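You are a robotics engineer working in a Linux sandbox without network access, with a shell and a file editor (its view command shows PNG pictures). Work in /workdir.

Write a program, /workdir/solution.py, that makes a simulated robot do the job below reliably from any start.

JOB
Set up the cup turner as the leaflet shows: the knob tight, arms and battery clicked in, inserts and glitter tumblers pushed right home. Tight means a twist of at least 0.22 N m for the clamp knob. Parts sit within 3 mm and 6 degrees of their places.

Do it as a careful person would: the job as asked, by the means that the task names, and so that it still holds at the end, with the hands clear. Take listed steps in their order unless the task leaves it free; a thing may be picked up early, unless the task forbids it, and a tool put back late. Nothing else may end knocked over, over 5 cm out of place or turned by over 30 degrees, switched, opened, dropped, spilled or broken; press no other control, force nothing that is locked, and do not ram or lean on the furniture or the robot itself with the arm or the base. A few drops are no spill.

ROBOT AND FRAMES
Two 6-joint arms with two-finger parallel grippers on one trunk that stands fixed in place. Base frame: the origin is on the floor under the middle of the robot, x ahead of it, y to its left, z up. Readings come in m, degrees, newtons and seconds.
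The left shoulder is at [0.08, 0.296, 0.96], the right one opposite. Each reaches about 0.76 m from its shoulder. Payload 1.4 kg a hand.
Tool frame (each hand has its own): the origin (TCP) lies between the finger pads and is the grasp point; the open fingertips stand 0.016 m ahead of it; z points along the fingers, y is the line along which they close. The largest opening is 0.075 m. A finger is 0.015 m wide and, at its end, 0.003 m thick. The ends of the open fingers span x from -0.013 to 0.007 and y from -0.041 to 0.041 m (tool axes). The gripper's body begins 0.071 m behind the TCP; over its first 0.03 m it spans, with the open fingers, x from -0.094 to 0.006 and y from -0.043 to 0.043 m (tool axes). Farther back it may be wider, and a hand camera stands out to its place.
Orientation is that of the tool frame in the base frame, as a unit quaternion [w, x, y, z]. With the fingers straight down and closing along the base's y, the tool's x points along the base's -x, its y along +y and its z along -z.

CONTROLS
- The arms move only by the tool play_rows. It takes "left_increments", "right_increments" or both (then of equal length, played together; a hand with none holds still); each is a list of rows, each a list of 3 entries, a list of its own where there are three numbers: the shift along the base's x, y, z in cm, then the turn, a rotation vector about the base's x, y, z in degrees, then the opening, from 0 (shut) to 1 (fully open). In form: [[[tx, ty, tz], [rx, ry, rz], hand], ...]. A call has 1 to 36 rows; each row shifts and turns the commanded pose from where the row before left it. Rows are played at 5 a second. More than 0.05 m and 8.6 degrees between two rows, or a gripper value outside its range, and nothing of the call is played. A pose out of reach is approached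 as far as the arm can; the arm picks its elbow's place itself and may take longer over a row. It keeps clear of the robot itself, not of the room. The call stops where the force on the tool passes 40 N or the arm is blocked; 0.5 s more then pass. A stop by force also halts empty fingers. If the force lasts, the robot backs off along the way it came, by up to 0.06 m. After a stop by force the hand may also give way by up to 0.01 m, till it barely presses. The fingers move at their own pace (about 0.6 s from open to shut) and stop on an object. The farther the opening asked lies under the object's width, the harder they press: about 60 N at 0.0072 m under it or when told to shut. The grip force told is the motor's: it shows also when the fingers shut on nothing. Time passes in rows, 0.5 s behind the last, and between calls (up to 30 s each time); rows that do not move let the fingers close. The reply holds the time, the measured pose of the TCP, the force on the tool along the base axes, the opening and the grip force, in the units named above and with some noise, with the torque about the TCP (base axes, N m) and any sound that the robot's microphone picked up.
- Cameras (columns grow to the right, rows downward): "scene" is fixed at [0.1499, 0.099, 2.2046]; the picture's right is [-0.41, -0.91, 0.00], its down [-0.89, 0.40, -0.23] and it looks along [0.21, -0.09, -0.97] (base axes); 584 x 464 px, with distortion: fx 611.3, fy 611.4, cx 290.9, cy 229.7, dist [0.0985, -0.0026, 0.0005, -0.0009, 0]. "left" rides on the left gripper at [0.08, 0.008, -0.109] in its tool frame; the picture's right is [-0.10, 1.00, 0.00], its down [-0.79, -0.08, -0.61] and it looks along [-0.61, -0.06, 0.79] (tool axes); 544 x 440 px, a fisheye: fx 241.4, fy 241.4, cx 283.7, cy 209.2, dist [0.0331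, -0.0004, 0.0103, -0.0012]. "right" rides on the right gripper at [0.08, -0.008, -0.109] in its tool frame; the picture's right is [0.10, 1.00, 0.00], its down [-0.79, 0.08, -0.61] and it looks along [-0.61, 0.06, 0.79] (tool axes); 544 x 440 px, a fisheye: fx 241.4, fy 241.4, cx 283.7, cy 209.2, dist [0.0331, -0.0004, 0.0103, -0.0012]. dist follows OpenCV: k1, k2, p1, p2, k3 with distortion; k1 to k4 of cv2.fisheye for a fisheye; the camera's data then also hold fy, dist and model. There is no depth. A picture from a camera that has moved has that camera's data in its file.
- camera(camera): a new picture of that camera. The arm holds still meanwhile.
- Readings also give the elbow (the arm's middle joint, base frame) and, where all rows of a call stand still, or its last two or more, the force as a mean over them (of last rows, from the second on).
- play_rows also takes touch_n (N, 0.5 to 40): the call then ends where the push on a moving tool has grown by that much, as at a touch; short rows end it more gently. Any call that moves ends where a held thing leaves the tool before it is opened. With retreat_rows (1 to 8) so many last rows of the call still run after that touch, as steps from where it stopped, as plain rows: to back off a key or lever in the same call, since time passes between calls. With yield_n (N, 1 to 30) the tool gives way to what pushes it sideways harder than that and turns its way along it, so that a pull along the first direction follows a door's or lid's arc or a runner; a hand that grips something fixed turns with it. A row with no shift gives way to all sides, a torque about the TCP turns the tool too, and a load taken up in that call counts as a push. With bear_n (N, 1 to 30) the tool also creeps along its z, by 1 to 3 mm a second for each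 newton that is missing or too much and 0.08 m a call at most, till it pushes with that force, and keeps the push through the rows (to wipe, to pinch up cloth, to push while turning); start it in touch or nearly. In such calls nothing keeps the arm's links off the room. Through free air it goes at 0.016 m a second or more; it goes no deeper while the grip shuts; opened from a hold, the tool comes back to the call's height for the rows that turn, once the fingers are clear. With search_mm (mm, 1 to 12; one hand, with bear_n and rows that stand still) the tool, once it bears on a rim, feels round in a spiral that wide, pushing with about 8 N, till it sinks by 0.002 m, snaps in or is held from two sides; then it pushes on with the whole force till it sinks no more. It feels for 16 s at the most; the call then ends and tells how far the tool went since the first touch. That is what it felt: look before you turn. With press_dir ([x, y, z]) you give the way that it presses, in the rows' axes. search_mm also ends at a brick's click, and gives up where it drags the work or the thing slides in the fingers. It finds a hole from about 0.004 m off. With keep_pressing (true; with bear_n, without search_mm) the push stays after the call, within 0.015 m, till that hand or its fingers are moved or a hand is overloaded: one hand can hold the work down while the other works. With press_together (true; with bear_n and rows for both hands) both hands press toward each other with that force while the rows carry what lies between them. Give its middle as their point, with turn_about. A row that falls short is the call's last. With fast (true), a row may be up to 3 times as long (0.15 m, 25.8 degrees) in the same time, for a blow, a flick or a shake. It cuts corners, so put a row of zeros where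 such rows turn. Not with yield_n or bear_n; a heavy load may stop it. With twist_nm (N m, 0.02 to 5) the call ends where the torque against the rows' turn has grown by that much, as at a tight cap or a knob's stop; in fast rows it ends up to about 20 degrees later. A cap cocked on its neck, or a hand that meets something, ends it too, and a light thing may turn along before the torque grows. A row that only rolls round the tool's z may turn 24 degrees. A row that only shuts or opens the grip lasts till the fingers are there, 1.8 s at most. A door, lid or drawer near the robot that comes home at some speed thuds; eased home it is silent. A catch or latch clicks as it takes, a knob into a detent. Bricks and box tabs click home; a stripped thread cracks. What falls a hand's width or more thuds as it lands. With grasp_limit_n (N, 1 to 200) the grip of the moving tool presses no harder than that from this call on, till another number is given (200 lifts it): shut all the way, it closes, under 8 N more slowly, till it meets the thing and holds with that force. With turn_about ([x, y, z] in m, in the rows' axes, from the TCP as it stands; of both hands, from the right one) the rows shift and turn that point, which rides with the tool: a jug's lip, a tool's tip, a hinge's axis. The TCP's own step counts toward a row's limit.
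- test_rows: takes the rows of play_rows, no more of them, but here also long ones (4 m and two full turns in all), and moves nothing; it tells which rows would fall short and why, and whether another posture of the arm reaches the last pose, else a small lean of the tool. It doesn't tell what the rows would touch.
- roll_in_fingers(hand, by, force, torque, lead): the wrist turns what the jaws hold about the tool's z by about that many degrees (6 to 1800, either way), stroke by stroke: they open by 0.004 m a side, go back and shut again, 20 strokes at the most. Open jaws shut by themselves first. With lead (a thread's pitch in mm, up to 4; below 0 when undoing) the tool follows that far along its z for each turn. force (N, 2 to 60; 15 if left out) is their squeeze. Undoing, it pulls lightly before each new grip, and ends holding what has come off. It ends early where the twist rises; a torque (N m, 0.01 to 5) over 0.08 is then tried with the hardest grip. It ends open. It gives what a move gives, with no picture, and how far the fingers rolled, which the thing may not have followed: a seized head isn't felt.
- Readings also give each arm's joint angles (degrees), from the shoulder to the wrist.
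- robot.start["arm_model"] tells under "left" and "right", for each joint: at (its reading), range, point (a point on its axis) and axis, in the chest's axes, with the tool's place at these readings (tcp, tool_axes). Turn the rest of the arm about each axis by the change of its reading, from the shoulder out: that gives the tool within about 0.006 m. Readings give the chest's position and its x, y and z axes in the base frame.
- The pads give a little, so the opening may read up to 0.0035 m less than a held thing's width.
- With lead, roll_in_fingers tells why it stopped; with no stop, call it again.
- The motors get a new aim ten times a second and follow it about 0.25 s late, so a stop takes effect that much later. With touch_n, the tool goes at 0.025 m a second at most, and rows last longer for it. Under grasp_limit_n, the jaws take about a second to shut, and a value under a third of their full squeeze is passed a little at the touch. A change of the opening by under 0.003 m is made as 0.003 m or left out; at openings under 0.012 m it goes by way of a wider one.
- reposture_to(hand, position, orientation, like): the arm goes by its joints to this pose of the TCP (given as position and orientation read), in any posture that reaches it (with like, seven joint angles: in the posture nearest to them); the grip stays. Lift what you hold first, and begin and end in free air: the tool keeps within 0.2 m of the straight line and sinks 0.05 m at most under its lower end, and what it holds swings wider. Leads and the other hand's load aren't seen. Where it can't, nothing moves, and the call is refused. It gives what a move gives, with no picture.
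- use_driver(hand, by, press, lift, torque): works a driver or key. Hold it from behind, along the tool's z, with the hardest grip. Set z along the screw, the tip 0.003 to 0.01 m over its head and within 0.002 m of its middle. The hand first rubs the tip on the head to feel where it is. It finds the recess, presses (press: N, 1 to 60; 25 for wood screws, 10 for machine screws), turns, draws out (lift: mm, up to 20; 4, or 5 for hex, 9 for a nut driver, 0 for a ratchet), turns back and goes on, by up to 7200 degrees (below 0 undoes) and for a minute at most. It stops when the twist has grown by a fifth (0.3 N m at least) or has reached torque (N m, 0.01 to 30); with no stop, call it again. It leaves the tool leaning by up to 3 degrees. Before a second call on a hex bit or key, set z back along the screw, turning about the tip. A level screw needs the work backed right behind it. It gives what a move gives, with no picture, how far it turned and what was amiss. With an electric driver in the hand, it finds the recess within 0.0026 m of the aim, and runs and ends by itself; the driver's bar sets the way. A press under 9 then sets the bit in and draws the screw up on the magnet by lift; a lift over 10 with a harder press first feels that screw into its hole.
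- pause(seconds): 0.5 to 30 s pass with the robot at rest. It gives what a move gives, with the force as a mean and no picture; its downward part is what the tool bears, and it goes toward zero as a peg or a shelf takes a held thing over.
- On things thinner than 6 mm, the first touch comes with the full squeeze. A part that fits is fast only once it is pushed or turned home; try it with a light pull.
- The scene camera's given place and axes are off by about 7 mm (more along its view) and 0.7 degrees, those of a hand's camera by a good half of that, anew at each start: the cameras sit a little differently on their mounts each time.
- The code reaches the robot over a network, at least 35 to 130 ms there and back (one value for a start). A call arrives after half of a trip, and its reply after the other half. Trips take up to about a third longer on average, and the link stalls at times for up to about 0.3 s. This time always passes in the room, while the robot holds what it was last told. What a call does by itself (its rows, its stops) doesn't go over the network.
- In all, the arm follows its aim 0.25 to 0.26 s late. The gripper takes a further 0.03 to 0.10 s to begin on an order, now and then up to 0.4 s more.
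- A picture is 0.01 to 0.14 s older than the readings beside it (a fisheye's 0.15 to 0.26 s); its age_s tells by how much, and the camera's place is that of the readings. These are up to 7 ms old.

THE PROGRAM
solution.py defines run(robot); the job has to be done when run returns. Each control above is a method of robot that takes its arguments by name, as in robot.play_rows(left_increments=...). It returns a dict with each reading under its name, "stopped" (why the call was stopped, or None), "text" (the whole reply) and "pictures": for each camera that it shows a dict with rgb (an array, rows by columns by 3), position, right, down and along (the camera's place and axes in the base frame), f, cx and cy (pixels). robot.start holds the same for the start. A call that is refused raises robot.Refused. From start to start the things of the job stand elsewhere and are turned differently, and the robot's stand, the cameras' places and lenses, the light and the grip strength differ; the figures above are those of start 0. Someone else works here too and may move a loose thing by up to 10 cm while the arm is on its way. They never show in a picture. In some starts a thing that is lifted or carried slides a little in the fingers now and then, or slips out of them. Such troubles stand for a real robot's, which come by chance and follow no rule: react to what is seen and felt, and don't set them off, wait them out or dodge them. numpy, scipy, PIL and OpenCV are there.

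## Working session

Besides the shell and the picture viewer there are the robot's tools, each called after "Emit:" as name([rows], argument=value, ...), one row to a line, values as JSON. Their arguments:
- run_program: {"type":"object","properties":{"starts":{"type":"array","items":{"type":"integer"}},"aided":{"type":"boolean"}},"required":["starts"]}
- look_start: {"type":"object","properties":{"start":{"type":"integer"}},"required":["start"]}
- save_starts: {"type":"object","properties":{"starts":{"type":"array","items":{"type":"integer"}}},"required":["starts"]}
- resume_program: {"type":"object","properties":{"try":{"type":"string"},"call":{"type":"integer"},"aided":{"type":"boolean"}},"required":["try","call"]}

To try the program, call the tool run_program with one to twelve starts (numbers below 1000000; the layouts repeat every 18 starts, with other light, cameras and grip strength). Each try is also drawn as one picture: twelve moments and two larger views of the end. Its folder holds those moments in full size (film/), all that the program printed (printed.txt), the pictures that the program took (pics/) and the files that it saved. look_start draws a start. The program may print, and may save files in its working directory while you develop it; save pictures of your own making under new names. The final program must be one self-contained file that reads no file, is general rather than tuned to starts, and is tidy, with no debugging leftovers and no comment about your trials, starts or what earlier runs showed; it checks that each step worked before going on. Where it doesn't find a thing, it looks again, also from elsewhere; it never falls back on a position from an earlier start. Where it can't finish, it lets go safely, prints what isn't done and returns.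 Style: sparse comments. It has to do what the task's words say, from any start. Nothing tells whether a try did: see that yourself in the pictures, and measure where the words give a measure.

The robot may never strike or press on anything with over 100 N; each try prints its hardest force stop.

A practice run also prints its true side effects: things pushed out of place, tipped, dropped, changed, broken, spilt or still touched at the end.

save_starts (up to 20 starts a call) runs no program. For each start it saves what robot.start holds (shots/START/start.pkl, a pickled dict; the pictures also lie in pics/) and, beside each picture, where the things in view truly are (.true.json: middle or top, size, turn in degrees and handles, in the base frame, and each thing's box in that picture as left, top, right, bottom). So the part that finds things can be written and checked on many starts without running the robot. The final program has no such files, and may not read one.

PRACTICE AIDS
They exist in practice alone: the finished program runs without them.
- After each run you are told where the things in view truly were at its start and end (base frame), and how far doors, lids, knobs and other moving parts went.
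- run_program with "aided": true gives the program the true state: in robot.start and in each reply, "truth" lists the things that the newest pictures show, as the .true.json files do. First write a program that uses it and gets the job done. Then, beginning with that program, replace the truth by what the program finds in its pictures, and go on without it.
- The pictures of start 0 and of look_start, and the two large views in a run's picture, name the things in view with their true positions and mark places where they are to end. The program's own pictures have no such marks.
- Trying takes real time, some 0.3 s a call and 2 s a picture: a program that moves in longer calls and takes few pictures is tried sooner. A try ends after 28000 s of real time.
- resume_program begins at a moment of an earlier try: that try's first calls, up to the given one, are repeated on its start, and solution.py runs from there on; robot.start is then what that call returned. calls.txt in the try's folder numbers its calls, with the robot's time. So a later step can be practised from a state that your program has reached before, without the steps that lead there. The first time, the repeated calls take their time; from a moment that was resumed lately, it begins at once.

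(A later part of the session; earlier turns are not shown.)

```bash
cd /workdir; wc -l dev/*.py; ls runs tmp
```

```text
   40 dev/bundle.py
   38 dev/dbg.py
   43 dev/dims.py
   36 dev/kin.py
   80 dev/lab.py
    4 dev/load.py
   16 dev/mont.py
  251 dev/p0_geom.py
  119 dev/p1_models.py
  213 dev/p2_view.py
  250 dev/p3_hand.py
  129 dev/p4_world.py
  166 dev/p5_grasp.py
   39 dev/p6_seats.py
   88 dev/p7_job.py
   21 dev/show.py
   19 dev/truth.py
   39 dev/xlib.py
 1591 total
runs:
002_start9
003_start0
004_start15
004_start2
005_start12
005_start17
005_start2
005_start8
006_start2
007_start11
008_start11
009_start15
010_start1
010_start21
011_start15
012_start15
013_start15

tmp:
D.pkl
a.png
b.png
by.py
c.py
cams.pkl
dry.py
e1.py
e2.py
e3.py
e4.py
e5.py
e6.py
e7.py
e8.py
f1.py
f2.py
f3.py
f4.py
f5.py
g0.png
g1.png
g2.png
k1.py
k2.py
kin.pkl
mounts.pkl
r1.py
reach.py
rect.py
t1.py
tab.py
z.py
```

```bash
cd /workdir; cat dev/p0_geom.py dev/p1_models.py
```

```text
import copy
import itertools

import cv2
import numpy as np
from scipy.linalg import block_diag
from scipy.ndimage import gaussian_filter1d, maximum_filter1d
from scipy.spatial import ConvexHull, cKDTree
from scipy.spatial.transform import Rotation

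MM = 1e-3
DEG = np.pi / 180
EX, EY, EZ = np.eye(3)
norm = np.linalg.norm


# ---------------------------------------------------------------- poses (4 x 4)

def pose(p=(0, 0, 0), R=np.eye(3)):
    T = np.zeros(np.broadcast_shapes(np.shape(p)[:-1], np.shape(R)[:-2]) + (4, 4))
    T[..., :3, :3], T[..., :3, 3], T[..., 3, 3] = R, p, 1
    return T


def shift(x=0.0, y=0.0, z=0.0):
    return pose((x * MM, y * MM, z * MM))


def rot(v):
    return cv2.Rodrigues(np.asarray(v, float).reshape(3, 1))[0]


def turn(axis, degrees):
    return pose(R=rot(np.asarray(axis, float) * degrees * DEG))


def rotvec(R):
    return Rotation.from_matrix(R[:3, :3]).as_rotvec()


def inv(T):
    return pose(-T[:3, :3].T @ T[:3, 3], T[:3, :3].T)


def apply(T, P):
    return np.asarray(P) @ T[:3, :3].T + T[:3, 3]


def exp6(d):
    return pose(d[:3], rot(d[3:]))


def log6(T):
    return np.r_[T[:3, 3], rotvec(T)]


def moved(T, d):
    return pose(T[:3, 3] + d, T[:3, :3])


def blend(A, B, s):
    return pose(A[:3, 3] + s * (B[:3, 3] - A[:3, 3]), rot(s * rotvec(B @ inv(A))) @ A[:3, :3])


def gap(A, B):
    """Distance (m) and angle (degrees) between two poses."""
    return norm(A[:3, 3] - B[:3, 3]), norm(rotvec(inv(A) @ B)) / DEG


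def heading(v):
    return np.arctan2(v[1], v[0]) / DEG


def wrap(a, period=360.0):
    return (a + period / 2) % period - period / 2


def unit(v):
    return v / np.maximum(norm(v, axis=-1, keepdims=True), 1e-12)


def adjoint(T):
    R, p = T[:3, :3], T[:3, 3]
    return np.block([[R, np.cross(p, R.T).T], [np.zeros((3, 3)), R]])


def spread(mm, degrees, within=np.eye(4)):
    """How far a pose may be off, as a matrix; the amounts are given along the axes of the frame within."""
    return adjoint(within) * np.r_[np.broadcast_to(mm, 3) * MM, np.broadcast_to(degrees, 3) * DEG]


def level(T):
    """The room's axes, seen from the pose T."""
    return pose(R=T[:3, :3].T)


# ---------------------------------------------------------------- shapes (given in mm)

COLOURS = {
    "none": (0.60, 0.60, 0.60), "wood": (0.80, 0.71, 0.54), "plate": (0.83, 0.73, 0.57),
    "board": (0.58, 0.69, 0.79), "rest": (0.55, 0.46, 0.32), "black": (0.13, 0.13, 0.13),
    "grey": (0.56, 0.59, 0.62), "white": (0.90, 0.90, 0.87), "metal": (0.62, 0.60, 0.56),
    "alu": (0.85, 0.86, 0.87), "pink": (0.88, 0.62, 0.69), "green": (0.30, 0.70, 0.36),
    "bore": (0.08, 0.25, 0.10), "red": (0.55, 0.06, 0.08), "blue": (0.12, 0.25, 0.66),
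    "orange": (0.92, 0.48, 0.15), "hand": (0.10, 0.10, 0.10),
}
MATERIAL = {name: i for i, name in enumerate(COLOURS)}
ALBEDO = np.array(list(COLOURS.values()))


class Solid:
    """A convex piece: its planes, points along its edges, and its axis if it is round."""

    def __init__(self, corners, material, edges=(), axis=None, step=3.0):
        self.corners = np.asarray(corners, float) * MM
        self.material = MATERIAL[material]
        planes = ConvexHull(self.corners).equations
        self.planes = planes[np.unique(planes.round(6), axis=0, return_index=True)[1]]
        self.axis = axis
        points, tangents = [np.zeros((0, 3))], [np.zeros((0, 3))]
        for a, b in edges:
            n = int(norm(b - a) / step + 0.537)
            if n:
                points.append((a + np.outer((np.arange(n) + 0.5) / n, b - a)) * MM)
                tangents.append(np.tile(unit(b - a), (n, 1)))
        self.points, self.tangents = np.vstack(points), np.vstack(tangents)


def box(x, y, z, material, step=3.0):
    c = np.array(list(itertools.product(x, y, z)), float)
    edges = [(c[i], c[i | k]) for i in range(8) for k in (1, 2, 4) if not i & k]
    return Solid(c, material, edges, step=step)


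def cylinder(axis, span, radii, material, centre=(0, 0, 0), rims=(0, 1)):
    radii = np.broadcast_to(radii, 2)
    u = np.roll(axis, 1)
    v = np.cross(axis, u)
    ends = [np.asarray(centre, float) + axis * s for s in span]

    def circle(n):
        a = (np.arange(n) + 0.5) * 2 * np.pi / n
        return np.outer(np.cos(a), u) + np.outer(np.sin(a), v)

    solid = Solid(np.vstack([e + r * circle(20) for e, r in zip(ends, radii)]), material,
                  axis=(ends[0] * MM, ends[1] * MM, radii * MM))
    for k in rims:
        ring = circle(int(max(14, radii[k] * 2 + 0.37)))
        solid.points = np.vstack([solid.points, (ends[k] + radii[k] * ring) * MM])
        solid.tangents = np.vstack([solid.tangents, np.cross(axis, ring)])
    return solid


def frame(x, y, z, wall, material):
    """Four walls round the opening x by y."""
    wx, wy = np.broadcast_to(wall, 2)
    long = (x[0] - wx, x[1] + wx)
    return [box(long, (y[0] - wy, y[0]), z, material), box(long, (y[1], y[1] + wy), z, material),
            box((x[0] - wx, x[0]), y, z, material), box((x[1], x[1] + wx), y, z, material)]


def about(centre, size):
    return centre - size / 2, centre + size / 2


class Shape:
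    def __init__(self, solids):
        self.solids = solids
        self.planes = np.vstack([s.planes for s in solids])
        self.starts = np.cumsum([0] + [len(s.planes) for s in solids[:-1]])
        self.owner = np.concatenate([[k] * len(s.planes) for k, s in enumerate(solids)])
        self.materials = np.array([s.material for s in solids])
        self.points = np.vstack([s.points for s in solids])
        self.tangents = np.vstack([s.tangents for s in solids])
        self.corners = np.vstack([s.corners for s in solids])
        self.centre = (self.corners.min(0) + self.corners.max(0)) / 2
        self.radius = norm(self.corners - self.centre, axis=1).max()

    def edges(self, eye):
        """Edge points and tangents, with the outlines of round pieces as seen from eye."""
        points, tangents = [self.points], [self.tangents]
        for a, b, radii in (s.axis for s in self.solids if s.axis):
            along = unit(b - a)
            out = eye - a - along * ((eye - a) @ along)
            c = radii.mean() / max(norm(out), 1e-6)
            n = int(norm(b - a) / (3 * MM) + 0.537)
            if c < 0.95 and n:
                s = ((np.arange(n) + 0.5) / n)[:, None]
                for sign in (1, -1):
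                    side = c * unit(out) + sign * np.sqrt(1 - c * c) * np.cross(along, unit(out))
                    p, q = a + radii[0] * side, b + radii[1] * side
                    points.append(p + s * (q - p))
                    tangents.append(np.tile(unit(q - p), (n, 1)))
        return np.vstack(points), np.vstack(tangents)

    def cast(self, eye, rays):
        """Distance, plane index of the first hit of each ray (inf where it misses)."""
        slope = rays @ self.planes[:, :3].T
        slope[np.abs(slope) < 1e-9] = 1e-9
        t = -(self.planes[:, :3] @ eye + self.planes[:, 3]) / slope
        entry = np.where(slope < 0, t, -np.inf)
        near = np.maximum.reduceat(entry, self.starts, axis=1)
        far = np.minimum.reduceat(np.where(slope > 0, t, np.inf), self.starts, axis=1)
        near[(near > far) | (near <= 0)] = np.inf
        first = near.argmin(1)
        plane = np.where(self.owner == first[:, None], entry, -np.inf).argmax(1)
        return near.min(1), plane

    def distance(self, points):
        """A lower bound of the distance of each point from the shape; below 0 inside."""
        d = points @ self.planes[:, :3].T + self.planes[:, 3]
        return np.maximum.reduceat(d, self.starts, axis=1).min(1)


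class Part:
    """A shape with a pose, which may ride on a parent: the base, a hand or a camera."""

    def __init__(self, kind, shape, local, parent=None):
        self.kind, self.shape, self.local, self.parent = kind, shape, local, parent
        self.slack = spread(0.01, 0.01)

    @property
    def T(self):
        return self.local if self.parent is None else self.parent.T @ self.local

    @T.setter
    def T(self, T):
        self.local = T if self.parent is None else inv(self.parent.T) @ T

    def attach(self, parent):
        T, self.parent = self.T, parent
        self.T = T


def cast(parts, eye, rays):
    """Distance, part index, material and surface normal that each ray meets first."""
    n = len(rays)
    depth, who, material, normal = np.full(n, np.inf), np.full(n, -1), np.zeros(n, int), np.zeros((n, 3))
    for k, part in enumerate(parts):
        shape, T = part.shape, part.T
        R, to = T[:3, :3], apply(T, shape.centre) - eye
        along = rays @ to
        near = np.nonzero((to @ to - along ** 2 < shape.radius ** 2) & (along > -shape.radius))[0]
        if len(near):
            t, plane = shape.cast(apply(inv(T), eye), rays[near] @ R)
            hit = t < depth[near]
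            i, plane = near[hit], plane[hit]
            depth[i], who[i] = t[hit], k
            material[i], normal[i] = shape.materials[shape.owner[plane]], shape.planes[plane, :3] @ R.T
    return depth, who, material, normal


# ---------------------------------------------------------------- the kit
# Each part's frame is that of its place on the base: x towards the motors, y left, z up.

BLOCK_X, POST_Y, STATIONS = 62.4, 20.0, (68.0, -28.0)
PLATE_TOP, POCKET_FLOOR, POST_TOP, STUD_TOP = 17.4, 32.0, 102.0, 118.0
PAN_X, DOCK = -31.5, (62.2, -92.5)
BOARD_SIZE, BOARD_THICKNESS, TABLE_LEVEL = (340.0, 820.0), 8.0, 0.74


def block(x, y, z, material="none"):
    return Solid(list(itertools.product(x, y, z)), material)


def base_solids():
    solids = [box(about(0, 190), about(0, 236), (2, PLATE_TOP), "plate")]
    outer, inner, z = about(BLOCK_X, 63.4), about(BLOCK_X, 52), (PLATE_TOP, 46)
    left, right = (about(y, 48) for y in STATIONS)
    for y in ((POST_Y - 80, right[0]), (right[1], left[0]), (left[1], POST_Y + 80)):
        solids.append(box(outer, y, z, "black"))
    for y in (left, right):
        solids += [box((outer[0], inner[0]), y, z, "black"), box((inner[1], outer[1]), y, z, "black"),
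                   box(inner, y, (PLATE_TOP, POCKET_FLOOR), "black")]
    solids += [box(about(BLOCK_X, 14), about(POST_Y, 14), (46, POST_TOP), "metal"),
               cylinder(EZ, (POST_TOP, STUD_TOP), 2.6, "metal", (BLOCK_X, POST_Y, 0))]
    for y in STATIONS:
        solids += frame(about(PAN_X, 105.1), about(y, 59), (PLATE_TOP, 18.7), 4.9, "black")
    return solids + frame(about(DOCK[0], 46), about(DOCK[1], 31.6), (PLATE_TOP, 29.6), 2.4, "black")


def knob_solids():
    lobe = np.array([(0, 0), (12.3, -7.1), (16.6, -2.4), (16.6, 2.4), (12.3, 7.1)])
    solids = [cylinder(EZ, (-10.5, -0.5), 9.2, "black")]
    for k in range(6):
        outline = lobe @ turn(EZ, 60 * k)[:2, :2]
        low, high = (np.c_[outline, np.full(5, z)] for z in (-0.5, 10.2))
        edges = [(ring[i], ring[i + 1]) for ring in (low, high) for i in (1, 2, 3)]
        solids.append(Solid(np.vstack([low, high]), "black", edges + [(low[i], high[i]) for i in (2, 3)], step=2))
    return solids


def tumbler_solids(colour):
    return [cylinder(EX, (-49.8, 50), (27.9, 28.4), colour), cylinder(EX, (-50, -49.8), 27.9, "metal", rims=())]


def finger_solids(sign, with_edges):
    levels = [(16, 6.3, -5.7, 2.8, 0), (-10.8, 6.4, -28.6, 7.5, 0.7), (-44, 6.6, -52.3, 21.3, 2.4), (-56, 7, -94, 27, 3)]
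    rings = [np.array([(front, sign * pad, z), (front, sign * thick, z), (back, sign * (pad + thick / 2), z),
                       (back, sign * pad, z)]) for z, front, back, thick, pad in levels]
    solids = []
    for k, (a, b) in enumerate(zip(rings, rings[1:])):
        edges = [(a[i], b[i]) for i in (0, 1, 3)] + [(a[0], a[1]), (a[0], a[3])] * (k == 0)
        solids.append(Solid(np.vstack([a, b]), "hand", edges if with_edges and k < 2 else (), step=1.5))
    return solids


SHAPES = {kind: Shape(solids) for kind, solids in {
    "base": base_solids(),
    "motor": [box((-24.8, 24.8), about(0, 46), about(0, 62), "grey"),
              box((-43, -24.8), about(0, 8), about(9, 8), "metal"),
              cylinder(EX, (-25, -24.8), 14.8, "black", (0, 0, 9), rims=(0,))],
    "bar": frame(about(0, 15.2), about(0, 15.2), (-5, 5), (6.1, 67.1), "alu"),
    "knob": knob_solids(),
    "pan": frame(about(0, 100), about(0, 54), about(0, 17), 2, "pink")
    + [box(about(0, 100), about(0, 54), (-8.5, -6.5), "pink")],
    "arm": [box((29.5, 52.5), about(0, 24), about(0, 24), "white"), cylinder(EX, (-52.5, 29.5), 7.9, "white"),
            cylinder(EX, (-2.6, 1.7), 11.9, "white")],
    "insert": [cylinder(EX, (-24.2, 24.2), 25, "green"), cylinder(EX, (-26, -24.2), (22.6, 25), "green", rims=(0,)),
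               cylinder(EX, (24.2, 26), (25, 22.6), "green", rims=(1,)), cylinder(EX, (-26.1, 26.1), 8.6, "bore")],
    "red": tumbler_solids("red"),
    "blue": tumbler_solids("blue"),
    "battery": [box(about(0, 44), about(0, 30), about(0, 42), "orange"),
                box(about(0, 35.5), (-15.1, -14), about(8, 15), "black")],
    "rest": [box(about(0, 200), (-28, -15), (0, 11), "rest"), box(about(0, 200), (15, 28), (0, 11), "rest"),
             block(about(0, 200), (-15, 15), (0, 3), "rest")],
    "board": [box(*(about(0, s) for s in BOARD_SIZE), (-0.5, 0), "board", step=6),
              block(*(about(0, s) for s in BOARD_SIZE), (-BOARD_THICKNESS, -0.5), "rest")],
    "table": [block((-210, 600), (-610, 620), (-40, -BOARD_THICKNESS), "wood")],
    "finger+": finger_solids(1, True),
    "finger-": finger_solids(-1, True),
    "palm": [block((-95, 8), (-66, 66), (-100, -50), "hand")],
    "wrist": [cylinder(EZ, (-140, -100), 31, "hand", (-44.5, 0, 0)), cylinder(EZ, (-270, -140), 48, "hand", (-44.5, 0, 0)),
              block((66, 110), (-25, 25), (-143, -99), "hand"), block((-15, 70), (-10, 10), (-135, -115), "hand")],
    "leaflet": [Solid([(x, y, z) for y in (-290, 290) for x, z in ((205, -8), (400, -8), (290, 270), (400, 270))], "white")],
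    "wall": [block((-600, 600), (-700, -605), (-50, 800))],
    "backdrop": [block((-2000, 2000), (-2000, 2000), (200, 300), "white"),
                 block((-300, -200), (-2000, 2000), (-2000, 2000), "white")],
}.items()}


def new_part(kind, T, parent=None):
    return Part(kind, SHAPES[kind], T, parent)


def skin(solids, step):
    """Points spread over the surface of some solids."""
    points = []
    for solid in solids:
        for a, b, c in solid.corners[ConvexHull(solid.corners).simplices]:
            n = int(max(norm(b - a), norm(c - a), norm(c - b)) / (step * MM)) + 1
            u, v = (g.ravel()[:, None] / n for g in np.mgrid[:n + 1, :n + 1])
            points.append((a + u * (b - a) + v * (c - a))[(u + v)[:, 0] < 1 + 1e-9])
    points = np.vstack([s.corners for s in solids] + points)
    return points[np.unique(np.floor(points / (0.8 * step * MM)), axis=0, return_index=True)[1]]


FINGER_SKIN = {s: np.vstack([skin(finger_solids(s, False)[:1], 6), skin(finger_solids(s, False)[1:], 11)]) for s in (1, -1)}
BODY_SKIN = np.vstack([skin([block((-95, 8), (-45, 45), (-100, -56))], 13), skin(SHAPES["wrist"].solids, 18)])
SKINS = {kind: skin(SHAPES[kind].solids, 8) for kind in
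         ("base", "motor", "bar", "knob", "pan", "arm", "insert", "red", "blue", "battery", "rest")}


def finger_skin(width):
    return np.vstack([FINGER_SKIN[s] + s * width / 2 * EY for s in (1, -1)])


def gripper_parts(T, width, parent=None):
    return [new_part(kind, T @ pose(side * width / 2 * EY), parent)
            for kind, side in (("finger+", 1), ("finger-", -1), ("palm", 0))]
```

```bash
cd /workdir; cat dev/p2_view.py dev/p3_hand.py
```

```text
# ---------------------------------------------------------------- pictures

def camera_pose(picture):
    axes = np.array([picture["right"], picture["down"], picture["along"]], float).T
    return pose(picture["position"], Rotation.from_matrix(axes).as_matrix())


class View(Part):
    """A picture of a hand's fisheye camera; T is the camera's pose in the room."""

    def __init__(self, picture, T):
        super().__init__("view", None, T)
        self.rgb = np.asarray(picture["rgb"], np.float32) / 255
        self.smooth = cv2.GaussianBlur(self.rgb, (0, 0), 0.7)
        self.focal = np.array([picture["f"], picture.get("fy", picture["f"])], float)
        self.middle = np.array([picture["cx"], picture["cy"]], float)
        self.dist = np.asarray(picture["dist"], float)[:4]
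        self.own = []

    def bend(self, angle):
        return angle * (1 + angle ** 2 * np.polyval(self.dist[::-1], angle ** 2))

    def pixels(self, local):
        r = np.maximum(np.hypot(local[..., 0], local[..., 1]), 1e-9)
        return local[..., :2] * (self.bend(np.arctan2(r, local[..., 2])) / r)[..., None] * self.focal + self.middle

    def project(self, points):
        return self.pixels(apply(inv(self.T), points))

    def rays(self, uv):
        xy = (uv - self.middle) / self.focal
        angles = np.linspace(0, 1.6, 400)
        angle = np.interp(norm(xy, axis=-1), self.bend(angles), angles)[..., None]
        return np.concatenate([unit(xy) * np.sin(angle), np.cos(angle)], -1) @ self.T[:3, :3].T

    def inside(self, uv, margin=3):
        h, w = self.rgb.shape[:2]
        return ((uv[..., 0] > margin) & (uv[..., 0] < w - 1 - margin) & (uv[..., 1] > margin)
                & (uv[..., 1] < h - 1 - margin) & (norm((uv - self.middle) / self.focal, axis=-1) < 1.14))

    def sample(self, uv):
        uv = uv.astype(np.float32)
        return cv2.remap(self.smooth, uv[..., 0], uv[..., 1], cv2.INTER_LINEAR, borderMode=cv2.BORDER_REPLICATE)


def shade(material, normal):
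    return ALBEDO[material] * (0.72 + 0.28 * normal[:, 2:])


class Edges:
    """The visible edge points of some parts in a view, with how well the picture fits across each."""

    def __init__(self, view, parts, scene, reach, spacing=2.5):
        self.view, self.parts, self.reach = view, parts, reach
        eye = view.T[:3, 3]
        found = [part.shape.edges(apply(inv(part.T), eye)) for part in parts]
        who = np.concatenate([np.full(len(p), k) for k, (p, _) in enumerate(found)])
        index = np.concatenate([np.arange(len(p)) for p, _ in found])
        local = np.vstack([p for p, _ in found])
        points = np.vstack([apply(part.T, p) for part, (p, _) in zip(parts, found)])
        tangents = np.vstack([t @ part.T[:3, :3].T for part, (_, t) in zip(parts, found)])
        uv = view.project(points)
        along = view.project(points + tangents * MM) - uv
        distance = norm(points - eye, axis=1)
        keep = np.nonzero(view.inside(uv) & (norm(along, axis=1) * distance > 0.25 * MM * view.focal[0]))[0]
        scene = list(scene) + view.own
        depth = cast(scene, eye, unit(points[keep] - eye))[0]
        keep = keep[depth > distance[keep] - 0.8 * MM]
        cell = np.c_[np.floor(uv[keep] / spacing), np.round(heading(along[keep].T) / 45) % 4]
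        keep = keep[np.unique(cell, axis=0, return_index=True)[1]]
        normal = unit(along[keep])[:, ::-1] * (1, -1)
        sides = [cast(scene, eye, view.rays(uv[keep] + s * 1.3 * normal)) for s in (-1, 1)]
        (d0, w0, m0, n0), (d1, w1, m1, n1) = sides
        with np.errstate(invalid="ignore"):
            jump = np.abs(d0 - d1) > 8 * MM
        crease = (m0 == m1) & (((n0 * n1).sum(1) < 0.7) | jump)
        ours = np.array([any(p is q for q in parts) for p in scene] + [False])
        hidden = ((d0 < distance[keep] - 4 * MM) & ~ours[w0]) | ((d1 < distance[keep] - 4 * MM) & ~ours[w1])
        good = ((m0 != m1) | crease) & ~hidden
        keep = keep[good]
        self.who, self.index, self.local = who[keep], index[keep], local[keep]
        self.uv, self.normal = uv[keep], normal[good]
        self.sides = np.c_[m0, m1][good]
        self.expected = (shade(m1, n1) - shade(m0, n0))[good]
        self.count = len(keep)
        if self.count:
            self.score()

    def score(self):
        steps = np.arange(-self.reach - 1, self.reach + 1.01, 0.5)
        uv = self.uv[:, None] + steps[:, None] * self.normal[:, None]
        along = 1.0 * self.normal[:, None, ::-1] * (1, -1)
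        colour = (self.view.sample(uv) + self.view.sample(uv + along) + self.view.sample(uv - along)) / 3
        change = colour[:, 4:] - colour[:, :-4]
        same = self.sides[:, 0] == self.sides[:, 1]
        vague = same | np.isin(self.sides, [MATERIAL["none"], MATERIAL["metal"]]).any(1)
        size = norm(self.expected, axis=1)
        matched = (change * unit(self.expected)[:, None]).sum(2)
        strength = norm(change, axis=2)
        signed = np.maximum(matched, 0) ** 2 / (strength + 1e-6)
        self.response = np.where((vague | (size < 0.12))[:, None], strength, signed)
        self.response *= self.view.inside(uv[:, 2:-2], 1)
        needed = np.clip(0.22 * size, 0.04, 0.2)[:, None]
        self.weight = np.where(same, 0.35, np.where(vague, 0.5, 1.0))
        self.fit = self.response ** 2 / (self.response ** 2 + needed ** 2)
        self.steps = steps[2:-2]
        r = self.response
        self.peak = np.zeros_like(r, bool)
        self.peak[:, 1:-1] = (r[:, 1:-1] >= r[:, :-2]) & (r[:, 1:-1] > r[:, 2:]) & (self.fit[:, 1:-1] > 0.12)
        self.peak &= r > 0.5 * maximum_filter1d(r, 9, axis=1)
        self.place = np.tile(self.steps, (self.count, 1))
        bend = np.minimum(r[:, :-2] - 2 * r[:, 1:-1] + r[:, 2:], -1e-9)
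        self.place[:, 1:-1] += np.clip(0.25 * (r[:, :-2] - r[:, 2:]) / bend, -0.25, 0.25)

    def slopes(self, things=()):
        """Where the points now lie across their edges, and how that changes with the poses of these things."""
        back = inv(self.view.T)
        T = np.array([back @ part.T for part in self.parts])[self.who]
        local = np.einsum("nij,nj->ni", T[:, :3, :3], self.local) + T[:, :3, 3]
        uv = self.view.pixels(local)
        slope = np.stack([((self.view.pixels(local + 1e-5 * e) - uv) * self.normal).sum(1) for e in np.eye(3)], 1) / 1e-5
        in_part = np.einsum("nji,nj->ni", T[:, :3, :3], slope)
        by_part = np.c_[in_part, np.cross(self.local, in_part)]
        J = np.zeros((self.count, len(things), 6))
        for column, thing in enumerate(things):
            if thing is self.view:
                J[:, column] = -np.c_[slope, np.cross(local, slope)]
            for k, part in enumerate(self.parts):
                if thing is part or thing is part.parent:
                    carry = np.eye(6) if thing is part else adjoint(inv(part.local))
                    J[self.who == k, column] += by_part[self.who == k] @ carry
        return ((uv - self.uv) * self.normal).sum(1), J.reshape(self.count, 6 * len(things))

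    def match(self, at, width):
        """Offset to the likeliest picture edge, and its weight."""
        off = self.place - at[:, None]
        likely = np.where(self.peak, self.fit * np.exp(-0.5 * (off / width) ** 2), 0)
        best = likely.argmax(1)[:, None]
        return np.take_along_axis(off, best, 1)[:, 0], np.take_along_axis(likely, best, 1)[:, 0] * self.weight

    def quality(self, which=slice(None)):
        """The share of the edge points that the picture bears out."""
        if not self.count:
            return 0.0
        weight = self.match(self.slopes()[0], 1.0)[1]
        return weight[which].sum() / max(self.weight[which].sum(), 1e-9)

    def search(self, at, slope, sigma, seed=0):
        """The step within about the spread sigma that lays most edge points on picture edges."""
        rng = np.random.default_rng(seed)
        pick = rng.permutation(self.count)[:450]
        slope, at = slope[pick] @ sigma, at[pick]
        ridge = (self.fit * self.peak * self.weight[:, None])[pick]
        rows = np.arange(len(pick))[:, None]
        gain = np.linalg.svd(slope / np.sqrt(len(pick)), full_matrices=False)
        axes, pixels = gain[2], gain[1]
        tries = rng.normal(size=(1500, 6)) * 1.2
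        tries[0] = 0
        width = max(0.22 * pixels[0], 1.0)
        for _ in range(6):
            table = maximum_filter1d(ridge, 2 * int(width) + 1, axis=1)
            table = gaussian_filter1d(table, width, axis=1, mode="constant")
            table[:, [0, -1]] = 0
            cell = np.clip(np.rint((at[:, None] + slope @ tries.T + self.reach) * 2), 0, table.shape[1] - 1)
            value = table[rows, cell.astype(int)].sum(0) / self.weight[pick].sum() - 0.004 * (tries ** 2).sum(1)
            best = tries[np.argsort(-value)[:25]]
            noise = rng.normal(size=(500, 6)) * np.minimum(width / np.maximum(pixels, 1e-6), 0.6) @ axes
            tries = np.vstack([best, best[rng.integers(0, 25, 500) * rng.integers(0, 2, 500)] + noise])
            width = max(width * 0.65, 1.0)
        return sigma @ best[0]


PIXEL_NOISE = 1.2


def adjust(edge_sets, free, widths=(2.5, 1.8, 1.3, 1.0, 1.0)):
    """Fit views and parts to the edges. free: {view or part: (prior local pose, spread in its own axes)}."""
    things = list(free)
    column = {thing: slice(6 * k, 6 * k + 6) for k, thing in enumerate(things)}
    prior = block_diag(*(np.linalg.inv(free[t][1] @ free[t][1].T + 1e-12 * np.eye(6)) for t in things))
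    for width in widths:
        H = prior.copy()
        g = -prior @ np.concatenate([log6(inv(free[t][0]) @ t.local) for t in things])
        for edges in (e for e in edge_sets if e.count):
            at, J = edges.slopes(things)
            off, weight = edges.match(at, width)
            weight = weight / PIXEL_NOISE ** 2
            H += J.T @ (J * weight[:, None])
            g += J.T @ (weight * off)
        step = np.linalg.solve(H, g)
        for thing in things:
            thing.local = thing.local @ exp6(step[column[thing]])
    cover = np.linalg.inv(H)
    return {thing: cover[column[thing], column[thing]] for thing in things}


def locate(view, thing, parts, scene, sigma, tries=2):
    """Search for the pose of the view, or of the thing that these parts make up; gives the quality of the fit."""
    free = {thing: (thing.local, sigma)}
    for k in range(tries):
        edges = Edges(view, parts, scene, 4)
        if edges.count < 8:
            return 0.0
        slope = edges.slopes([thing])[1]
        scale = sigma * (1.0 if k == 0 else 0.3)
        edges.reach = int(np.clip(2.5 * np.percentile(norm(slope @ scale, axis=1), 80), 4, 45))
        edges.score()
        thing.local = thing.local @ exp6(edges.search(np.zeros(edges.count), slope, scale))
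        adjust([edges], free, (2.0, 1.5))
    edges = Edges(view, parts, scene, 4)
    adjust([edges], free, (1.5, 1.2, 1.0))
    return edges.quality()

# ---------------------------------------------------------------- the arms

FULL_WIDTH = 0.075
DOWN = pose(R=np.diag([-1.0, 1.0, -1.0]))


class Trouble(Exception):
    pass


def spin(axis, angles):
    K = np.cross(np.eye(3), axis)
    a = np.asarray(angles)[..., None, None]
    return np.eye(3) + np.sin(a) * K + (1 - np.cos(a)) * K @ K


def angle_about(axis, a, b):
    return np.arctan2(np.cross(a, b) @ axis, (a * b).sum(-1) - (a @ axis) * (b @ axis))


class Linkage:
    """Forward and inverse kinematics of one arm, from the robot's own description."""

    def __init__(self, start, side):
        model, used = start["arm_model"][side], [0, 1, 3, 4, 5, 6]
        chest = pose(start["chest position"], np.array(start["chest axes"], float).T)
        self.at, self.range = (np.array(model[k], float)[used] * DEG for k in ("at", "range"))
        self.points = apply(chest, np.array(model["point"], float)[used])
        self.axes = unit(np.array(model["axis"], float)[used] @ chest[:3, :3].T)
        self.tool = chest @ pose(model["tcp"], Rotation.from_matrix(np.array(model["tool_axes"]).T).as_matrix())
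        self.wrist = self.points[5] + self.axes[5] * ((self.points[4] - self.points[5]) @ self.axes[5])

    def forward(self, q):
        """The tool's pose, and a point on and the direction of each joint's axis, for one posture or many."""
        T, points, axes = np.broadcast_to(np.eye(4), q.shape[:-1] + (4, 4)), [], []
        for k, (point, axis) in enumerate(zip(self.points, self.axes)):
            points.append(T[..., :3, :3] @ point + T[..., :3, 3])
            axes.append(T[..., :3, :3] @ axis)
            R = spin(axis, q[..., k] - self.at[k])
            T = T @ pose(point - R @ point, R)
        return T @ self.tool, np.stack(points, -2), np.stack(axes, -2)

    def inverse(self, T):
        """Joint angles for one pose or many, and their least distance (degrees) from a limit."""
        P, A = self.points, self.axes
        D = T @ inv(self.tool)
        wrist = D[..., :3, :3] @ self.wrist + D[..., :3, 3] - P[0]
        swing = angle_about(A[0], self.wrist - P[0], wrist)
        back = spin(A[0], -swing)
        R, wrist = back @ D[..., :3, :3], (back @ wrist[..., None])[..., 0] + P[0]
        last = R @ A[5]
        a, b = A[1] @ A[5], A[1] @ np.cross(A[4], A[5])
        side = np.arctan2(b, a) - np.sign(b) * np.arccos(np.clip(last @ A[1] / np.hypot(a, b), -1, 1))
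        pitch = angle_about(A[1], spin(A[4], side) @ A[5], last)
        rest = np.swapaxes(spin(A[1], pitch) @ spin(A[4], side), -1, -2) @ R
        roll = angle_about(A[5], A[4], rest @ A[4])
        reach = wrist - spin(A[1], pitch) @ (self.wrist - P[3]) - P[1]
        upper, lower, reach = (v - A[1] * (v @ A[1])[..., None] for v in (P[2] - P[1], P[3] - P[2], reach))
        bent = angle_about(A[1], upper, lower)
        cosine = ((reach ** 2).sum(-1) - upper @ upper - lower @ lower) / (2 * norm(upper) * norm(lower))
        elbow = np.sign(bent) * np.arccos(np.clip(cosine, -1, 1)) - bent
        shoulder = angle_about(A[1], upper + spin(A[1], elbow) @ lower, reach)
        q = wrap(self.at + np.stack([swing, shoulder, elbow, pitch - shoulder - elbow, side, roll], -1), 2 * np.pi)
        room = np.minimum(q - self.range[:, 0], self.range[:, 1] - q).min(-1) / DEG
        return q, np.where(np.abs(cosine) < 1, room, -90.0)


class Calibration:
    """A Kalman filter for where the tool truly is, against where the motors say it is."""

    SPREAD = np.r_[[0.6 * DEG, 0.6 * DEG, 0.6 * DEG, 2 * DEG, 1.5 * DEG, 0.5 * DEG], [0.02 * DEG] * 2, [0.05 * DEG] * 4,
                   [3 * MM] * 3, 0.4 * DEG, 0.4 * DEG, 2.5 * DEG, [3 * MM] * 3, 0.2 * DEG, 0.2 * DEG, 0.6 * DEG]
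    LOCAL = np.r_[[0.7 * MM] * 3, [0.18 * DEG] * 3]

    def __init__(self, linkage):
        self.linkage = linkage
        self.state = np.zeros(30)
        self.state[8:10] = 0.1 * DEG
        self.cover = np.diag(np.r_[self.SPREAD, self.LOCAL] ** 2)
        self.anchor = linkage.tool

    def memory(self, read):
        distance, angle = gap(read, self.anchor)
        return np.exp(-distance / 0.15 - angle / 60)

    def basis(self, read, memory):
        _, P, A = self.linkage.forward(self.linkage.inverse(read)[0])
        p, R = read[:3, 3], read[:3, :3]
        J = np.vstack([np.cross(A, p - P).T, A.T])
        masses = ((1, 12, (P[1] + P[2]) / 2), (2, 10, (P[2] + P[3]) / 2), (3, 6, (P[3] + P[4]) / 2), (5, 8, P[5] + 0.04 * R[:, 2]))
        load = [sum(w * np.cross(EZ, c - P[j]) @ A[j] for last, w, c in masses if j <= last) for j in range(6)]
        room = np.block([[np.eye(3), np.cross(np.eye(3), p - (0.45, 0, 0.8)).T], [np.zeros((3, 3)), np.eye(3)]])
        return np.hstack([J, J * load, block_diag(R, R), room, memory * np.eye(6)])

    def error(self, read):
        return self.basis(read, self.memory(read)) @ self.state

    def true(self, read):
        e = self.error(read)
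        return pose(read[:3, 3] + e[:3], rot(e[3:]) @ read[:3, :3])

    def reading(self, true):
        read = true
        for _ in range(3):
            e = self.error(read)
            read = pose(true[:3, 3] - e[:3], rot(-e[3:]) @ true[:3, :3])
        return read

    def doubt(self, read):
        """The spread of the true pose, in the tool's axes."""
        memory = self.memory(read)
        B = block_diag(read[:3, :3].T, read[:3, :3].T) @ self.basis(read, memory)
        return np.linalg.cholesky(B @ self.cover @ B.T + np.diag(self.LOCAL ** 2) * (1.3 - memory ** 2))

    def learn(self, read, true, cover):
        fade = np.r_[np.ones(24), np.full(6, min(self.memory(read), 0.85))]
        self.state, self.anchor = self.state * fade, read
        self.cover = self.cover * np.outer(fade, fade) + np.diag(np.r_[np.zeros(24), self.LOCAL ** 2] * (1 - fade ** 2))
        B, R = self.basis(read, 1.0), block_diag(true[:3, :3], true[:3, :3])
        gain = self.cover @ B.T @ np.linalg.inv(B @ self.cover @ B.T + R @ cover @ R.T)
        self.state = self.state + gain @ (np.r_[true[:3, 3] - read[:3, 3], rotvec(true @ inv(read))] - B @ self.state)
        self.cover = self.cover - gain @ B @ self.cover


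class Link:
    """The line to the robot; keeps the newest readings."""

    def __init__(self, robot):
        self.robot, self.last = robot, robot.start

    def call(self, name, **arguments):
        reply = getattr(self.robot, name)(**arguments)
        if "left_position" in reply:
            self.last = reply
        return reply


class Hand:
    """One arm. Poses given to it are true poses in the room; aim is its command in the motors' terms."""

    def __init__(self, link, side):
        self.link, self.side = link, side
        self.linkage = Linkage(link.last, side)
        self.calibration = Calibration(self.linkage)
        self.told_mount = inv(self.linkage.tool) @ camera_pose(link.last["pictures"][side])
        self.mount = self.told_mount
        self.update()
        self.aim = self.read
        self.opening = min(self.width / FULL_WIDTH, 1.0)
        self.held, self.held_width = None, None

    def update(self):
        readings = self.link.last
        w, x, y, z = readings[self.side + "_orientation"]
        self.read = pose(readings[self.side + "_position"], Rotation.from_quat([x, y, z, w]).as_matrix())
        self.T = self.calibration.true(self.read)
        self.width = readings[self.side + "_width"]
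        self.force = np.array(readings[self.side + "_ft_force"], float)

    def play(self, aims, rest=0, **options):
        """Run through these commanded poses, one row each."""
        aims = list(aims) + [aims[-1] if len(aims) else self.aim] * rest
        for first in range(0, len(aims), 36):
            batch = [self.aim] + aims[first:first + 36]
            rows = [[((b - a)[:3, 3] * 100).tolist(), (rotvec(b @ inv(a)) / DEG).tolist(), float(self.opening)]
                    for a, b in zip(batch, batch[1:])]
            reply = self.link.call("play_rows", **{self.side + "_increments": rows}, **options)
            self.update()
            self.aim = self.read if reply["stopped"] else batch[-1]
            if reply["stopped"]:
                break
        return reply

    def rows_along(self, path, speed):
        """Poses along a path of commanded poses, at speed (m per row), gentle at both ends."""
        path = [self.aim] + list(path)
        lengths = [max(d / speed, a / min(7.5, speed * 400)) for d, a in map(gap, path, path[1:])]
        marks = np.r_[0, np.cumsum(lengths) + 1e-9 * np.arange(1, len(path))]
        pace = np.ones(int(np.ceil(marks[-1] + 1.2)) if marks[-1] > 1 else 1)
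        pace[[0, -1]] = 0.4
        aims = []
        for s in np.cumsum(pace) / pace.sum() * marks[-1]:
            k = min(np.searchsorted(marks, s), len(path) - 1)
            aims.append(blend(path[k - 1], path[k], (s - marks[k - 1]) / (marks[k] - marks[k - 1])))
        return aims

    def go(self, *path, speed=0.03, rest=0, **options):
        return self.play(self.rows_along([self.calibration.reading(T) for T in path], speed), rest, **options)

    def step(self, by, speed=0.01, **options):
        """Shift the command, keeping whatever lead it has over the tool."""
        return self.play(self.rows_along([moved(self.aim, by)], speed), **options)

    def shift_to(self, T, speed=0.01, **options):
        aim = pose(self.aim[:3, 3] + T[:3, 3] - self.T[:3, 3], (T @ inv(self.T) @ self.aim)[:3, :3])
        return self.play(self.rows_along([aim], speed), **options)

    def creep(self, T, way, marks):
        """Come up to T along way by these marks (mm short of it), steering by the readings against the friction."""
        for left in marks:
            error = T[:3, 3] - way * left * MM - self.T[:3, 3]
            along = way * (error @ way)
            aim = pose(self.aim[:3, 3] + 0.9 * along + 0.7 * (error - along),
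                       rot(0.6 * rotvec(T @ inv(self.T))) @ self.aim[:3, :3])
            reply = self.play(self.rows_along([aim], 0.012))
            if reply["stopped"]:
                raise Trouble("the %s hand met something" % self.side)

    def relax(self):
        self.play(self.rows_along([self.read], 0.006))

    def jaws(self, width, **options):
        self.opening = float(np.clip(width / FULL_WIDTH, 0, 1))
        return self.play([self.aim], **options)

    def picture(self):
        picture = self.link.call("camera", camera=self.side)["pictures"][self.side]
        read = camera_pose(picture) @ inv(self.told_mount)
        view = View(picture, self.calibration.true(read) @ self.mount)
        view.read, view.width = read, self.width
        view.own = gripper_parts(inv(self.mount), self.width, view)
        return view

    def find_mount(self, views):
        """Measure where the camera sits on the hand from the outlines of the fingers."""
        backdrop, sigma = new_part("backdrop", np.eye(4)), spread(3.0, 0.25)
        fingers = [gripper_parts(np.eye(4), view.width) for view in views]
        camera = copy.copy(views[0])
        camera.T, camera.own = self.told_mount, []
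        locate(camera, camera, fingers[0][:2], fingers[0] + [backdrop], sigma)
        edge_sets = []
        for view, parts in zip(views, fingers):
            camera.smooth = view.smooth
            edge_sets.append(Edges(camera, parts[:2], parts + [backdrop], 4))
            edge_sets[-1].weight[edge_sets[-1].sides[:, 0] == edge_sets[-1].sides[:, 1]] = 0
        adjust(edge_sets, {camera: (self.told_mount, sigma)})
        self.mount = camera.T

    def reaches(self, T):
        """Degrees to spare in the tightest joint, the elbow's stretch counted in; for one pose or many."""
        q, room = self.linkage.inverse(T)
        return np.minimum(room, q[..., 2] / DEG - 20)

    def bulk(self):
        return gripper_parts(self.T, self.width) + [new_part("wrist", self.T)] + [self.held] * bool(self.held)

    def skin(self):
        own = np.vstack([finger_skin(max(self.width, self.opening * FULL_WIDTH)), BODY_SKIN])
        return np.vstack([own, apply(self.held.local, SKINS[self.held.kind])]) if self.held else own
```

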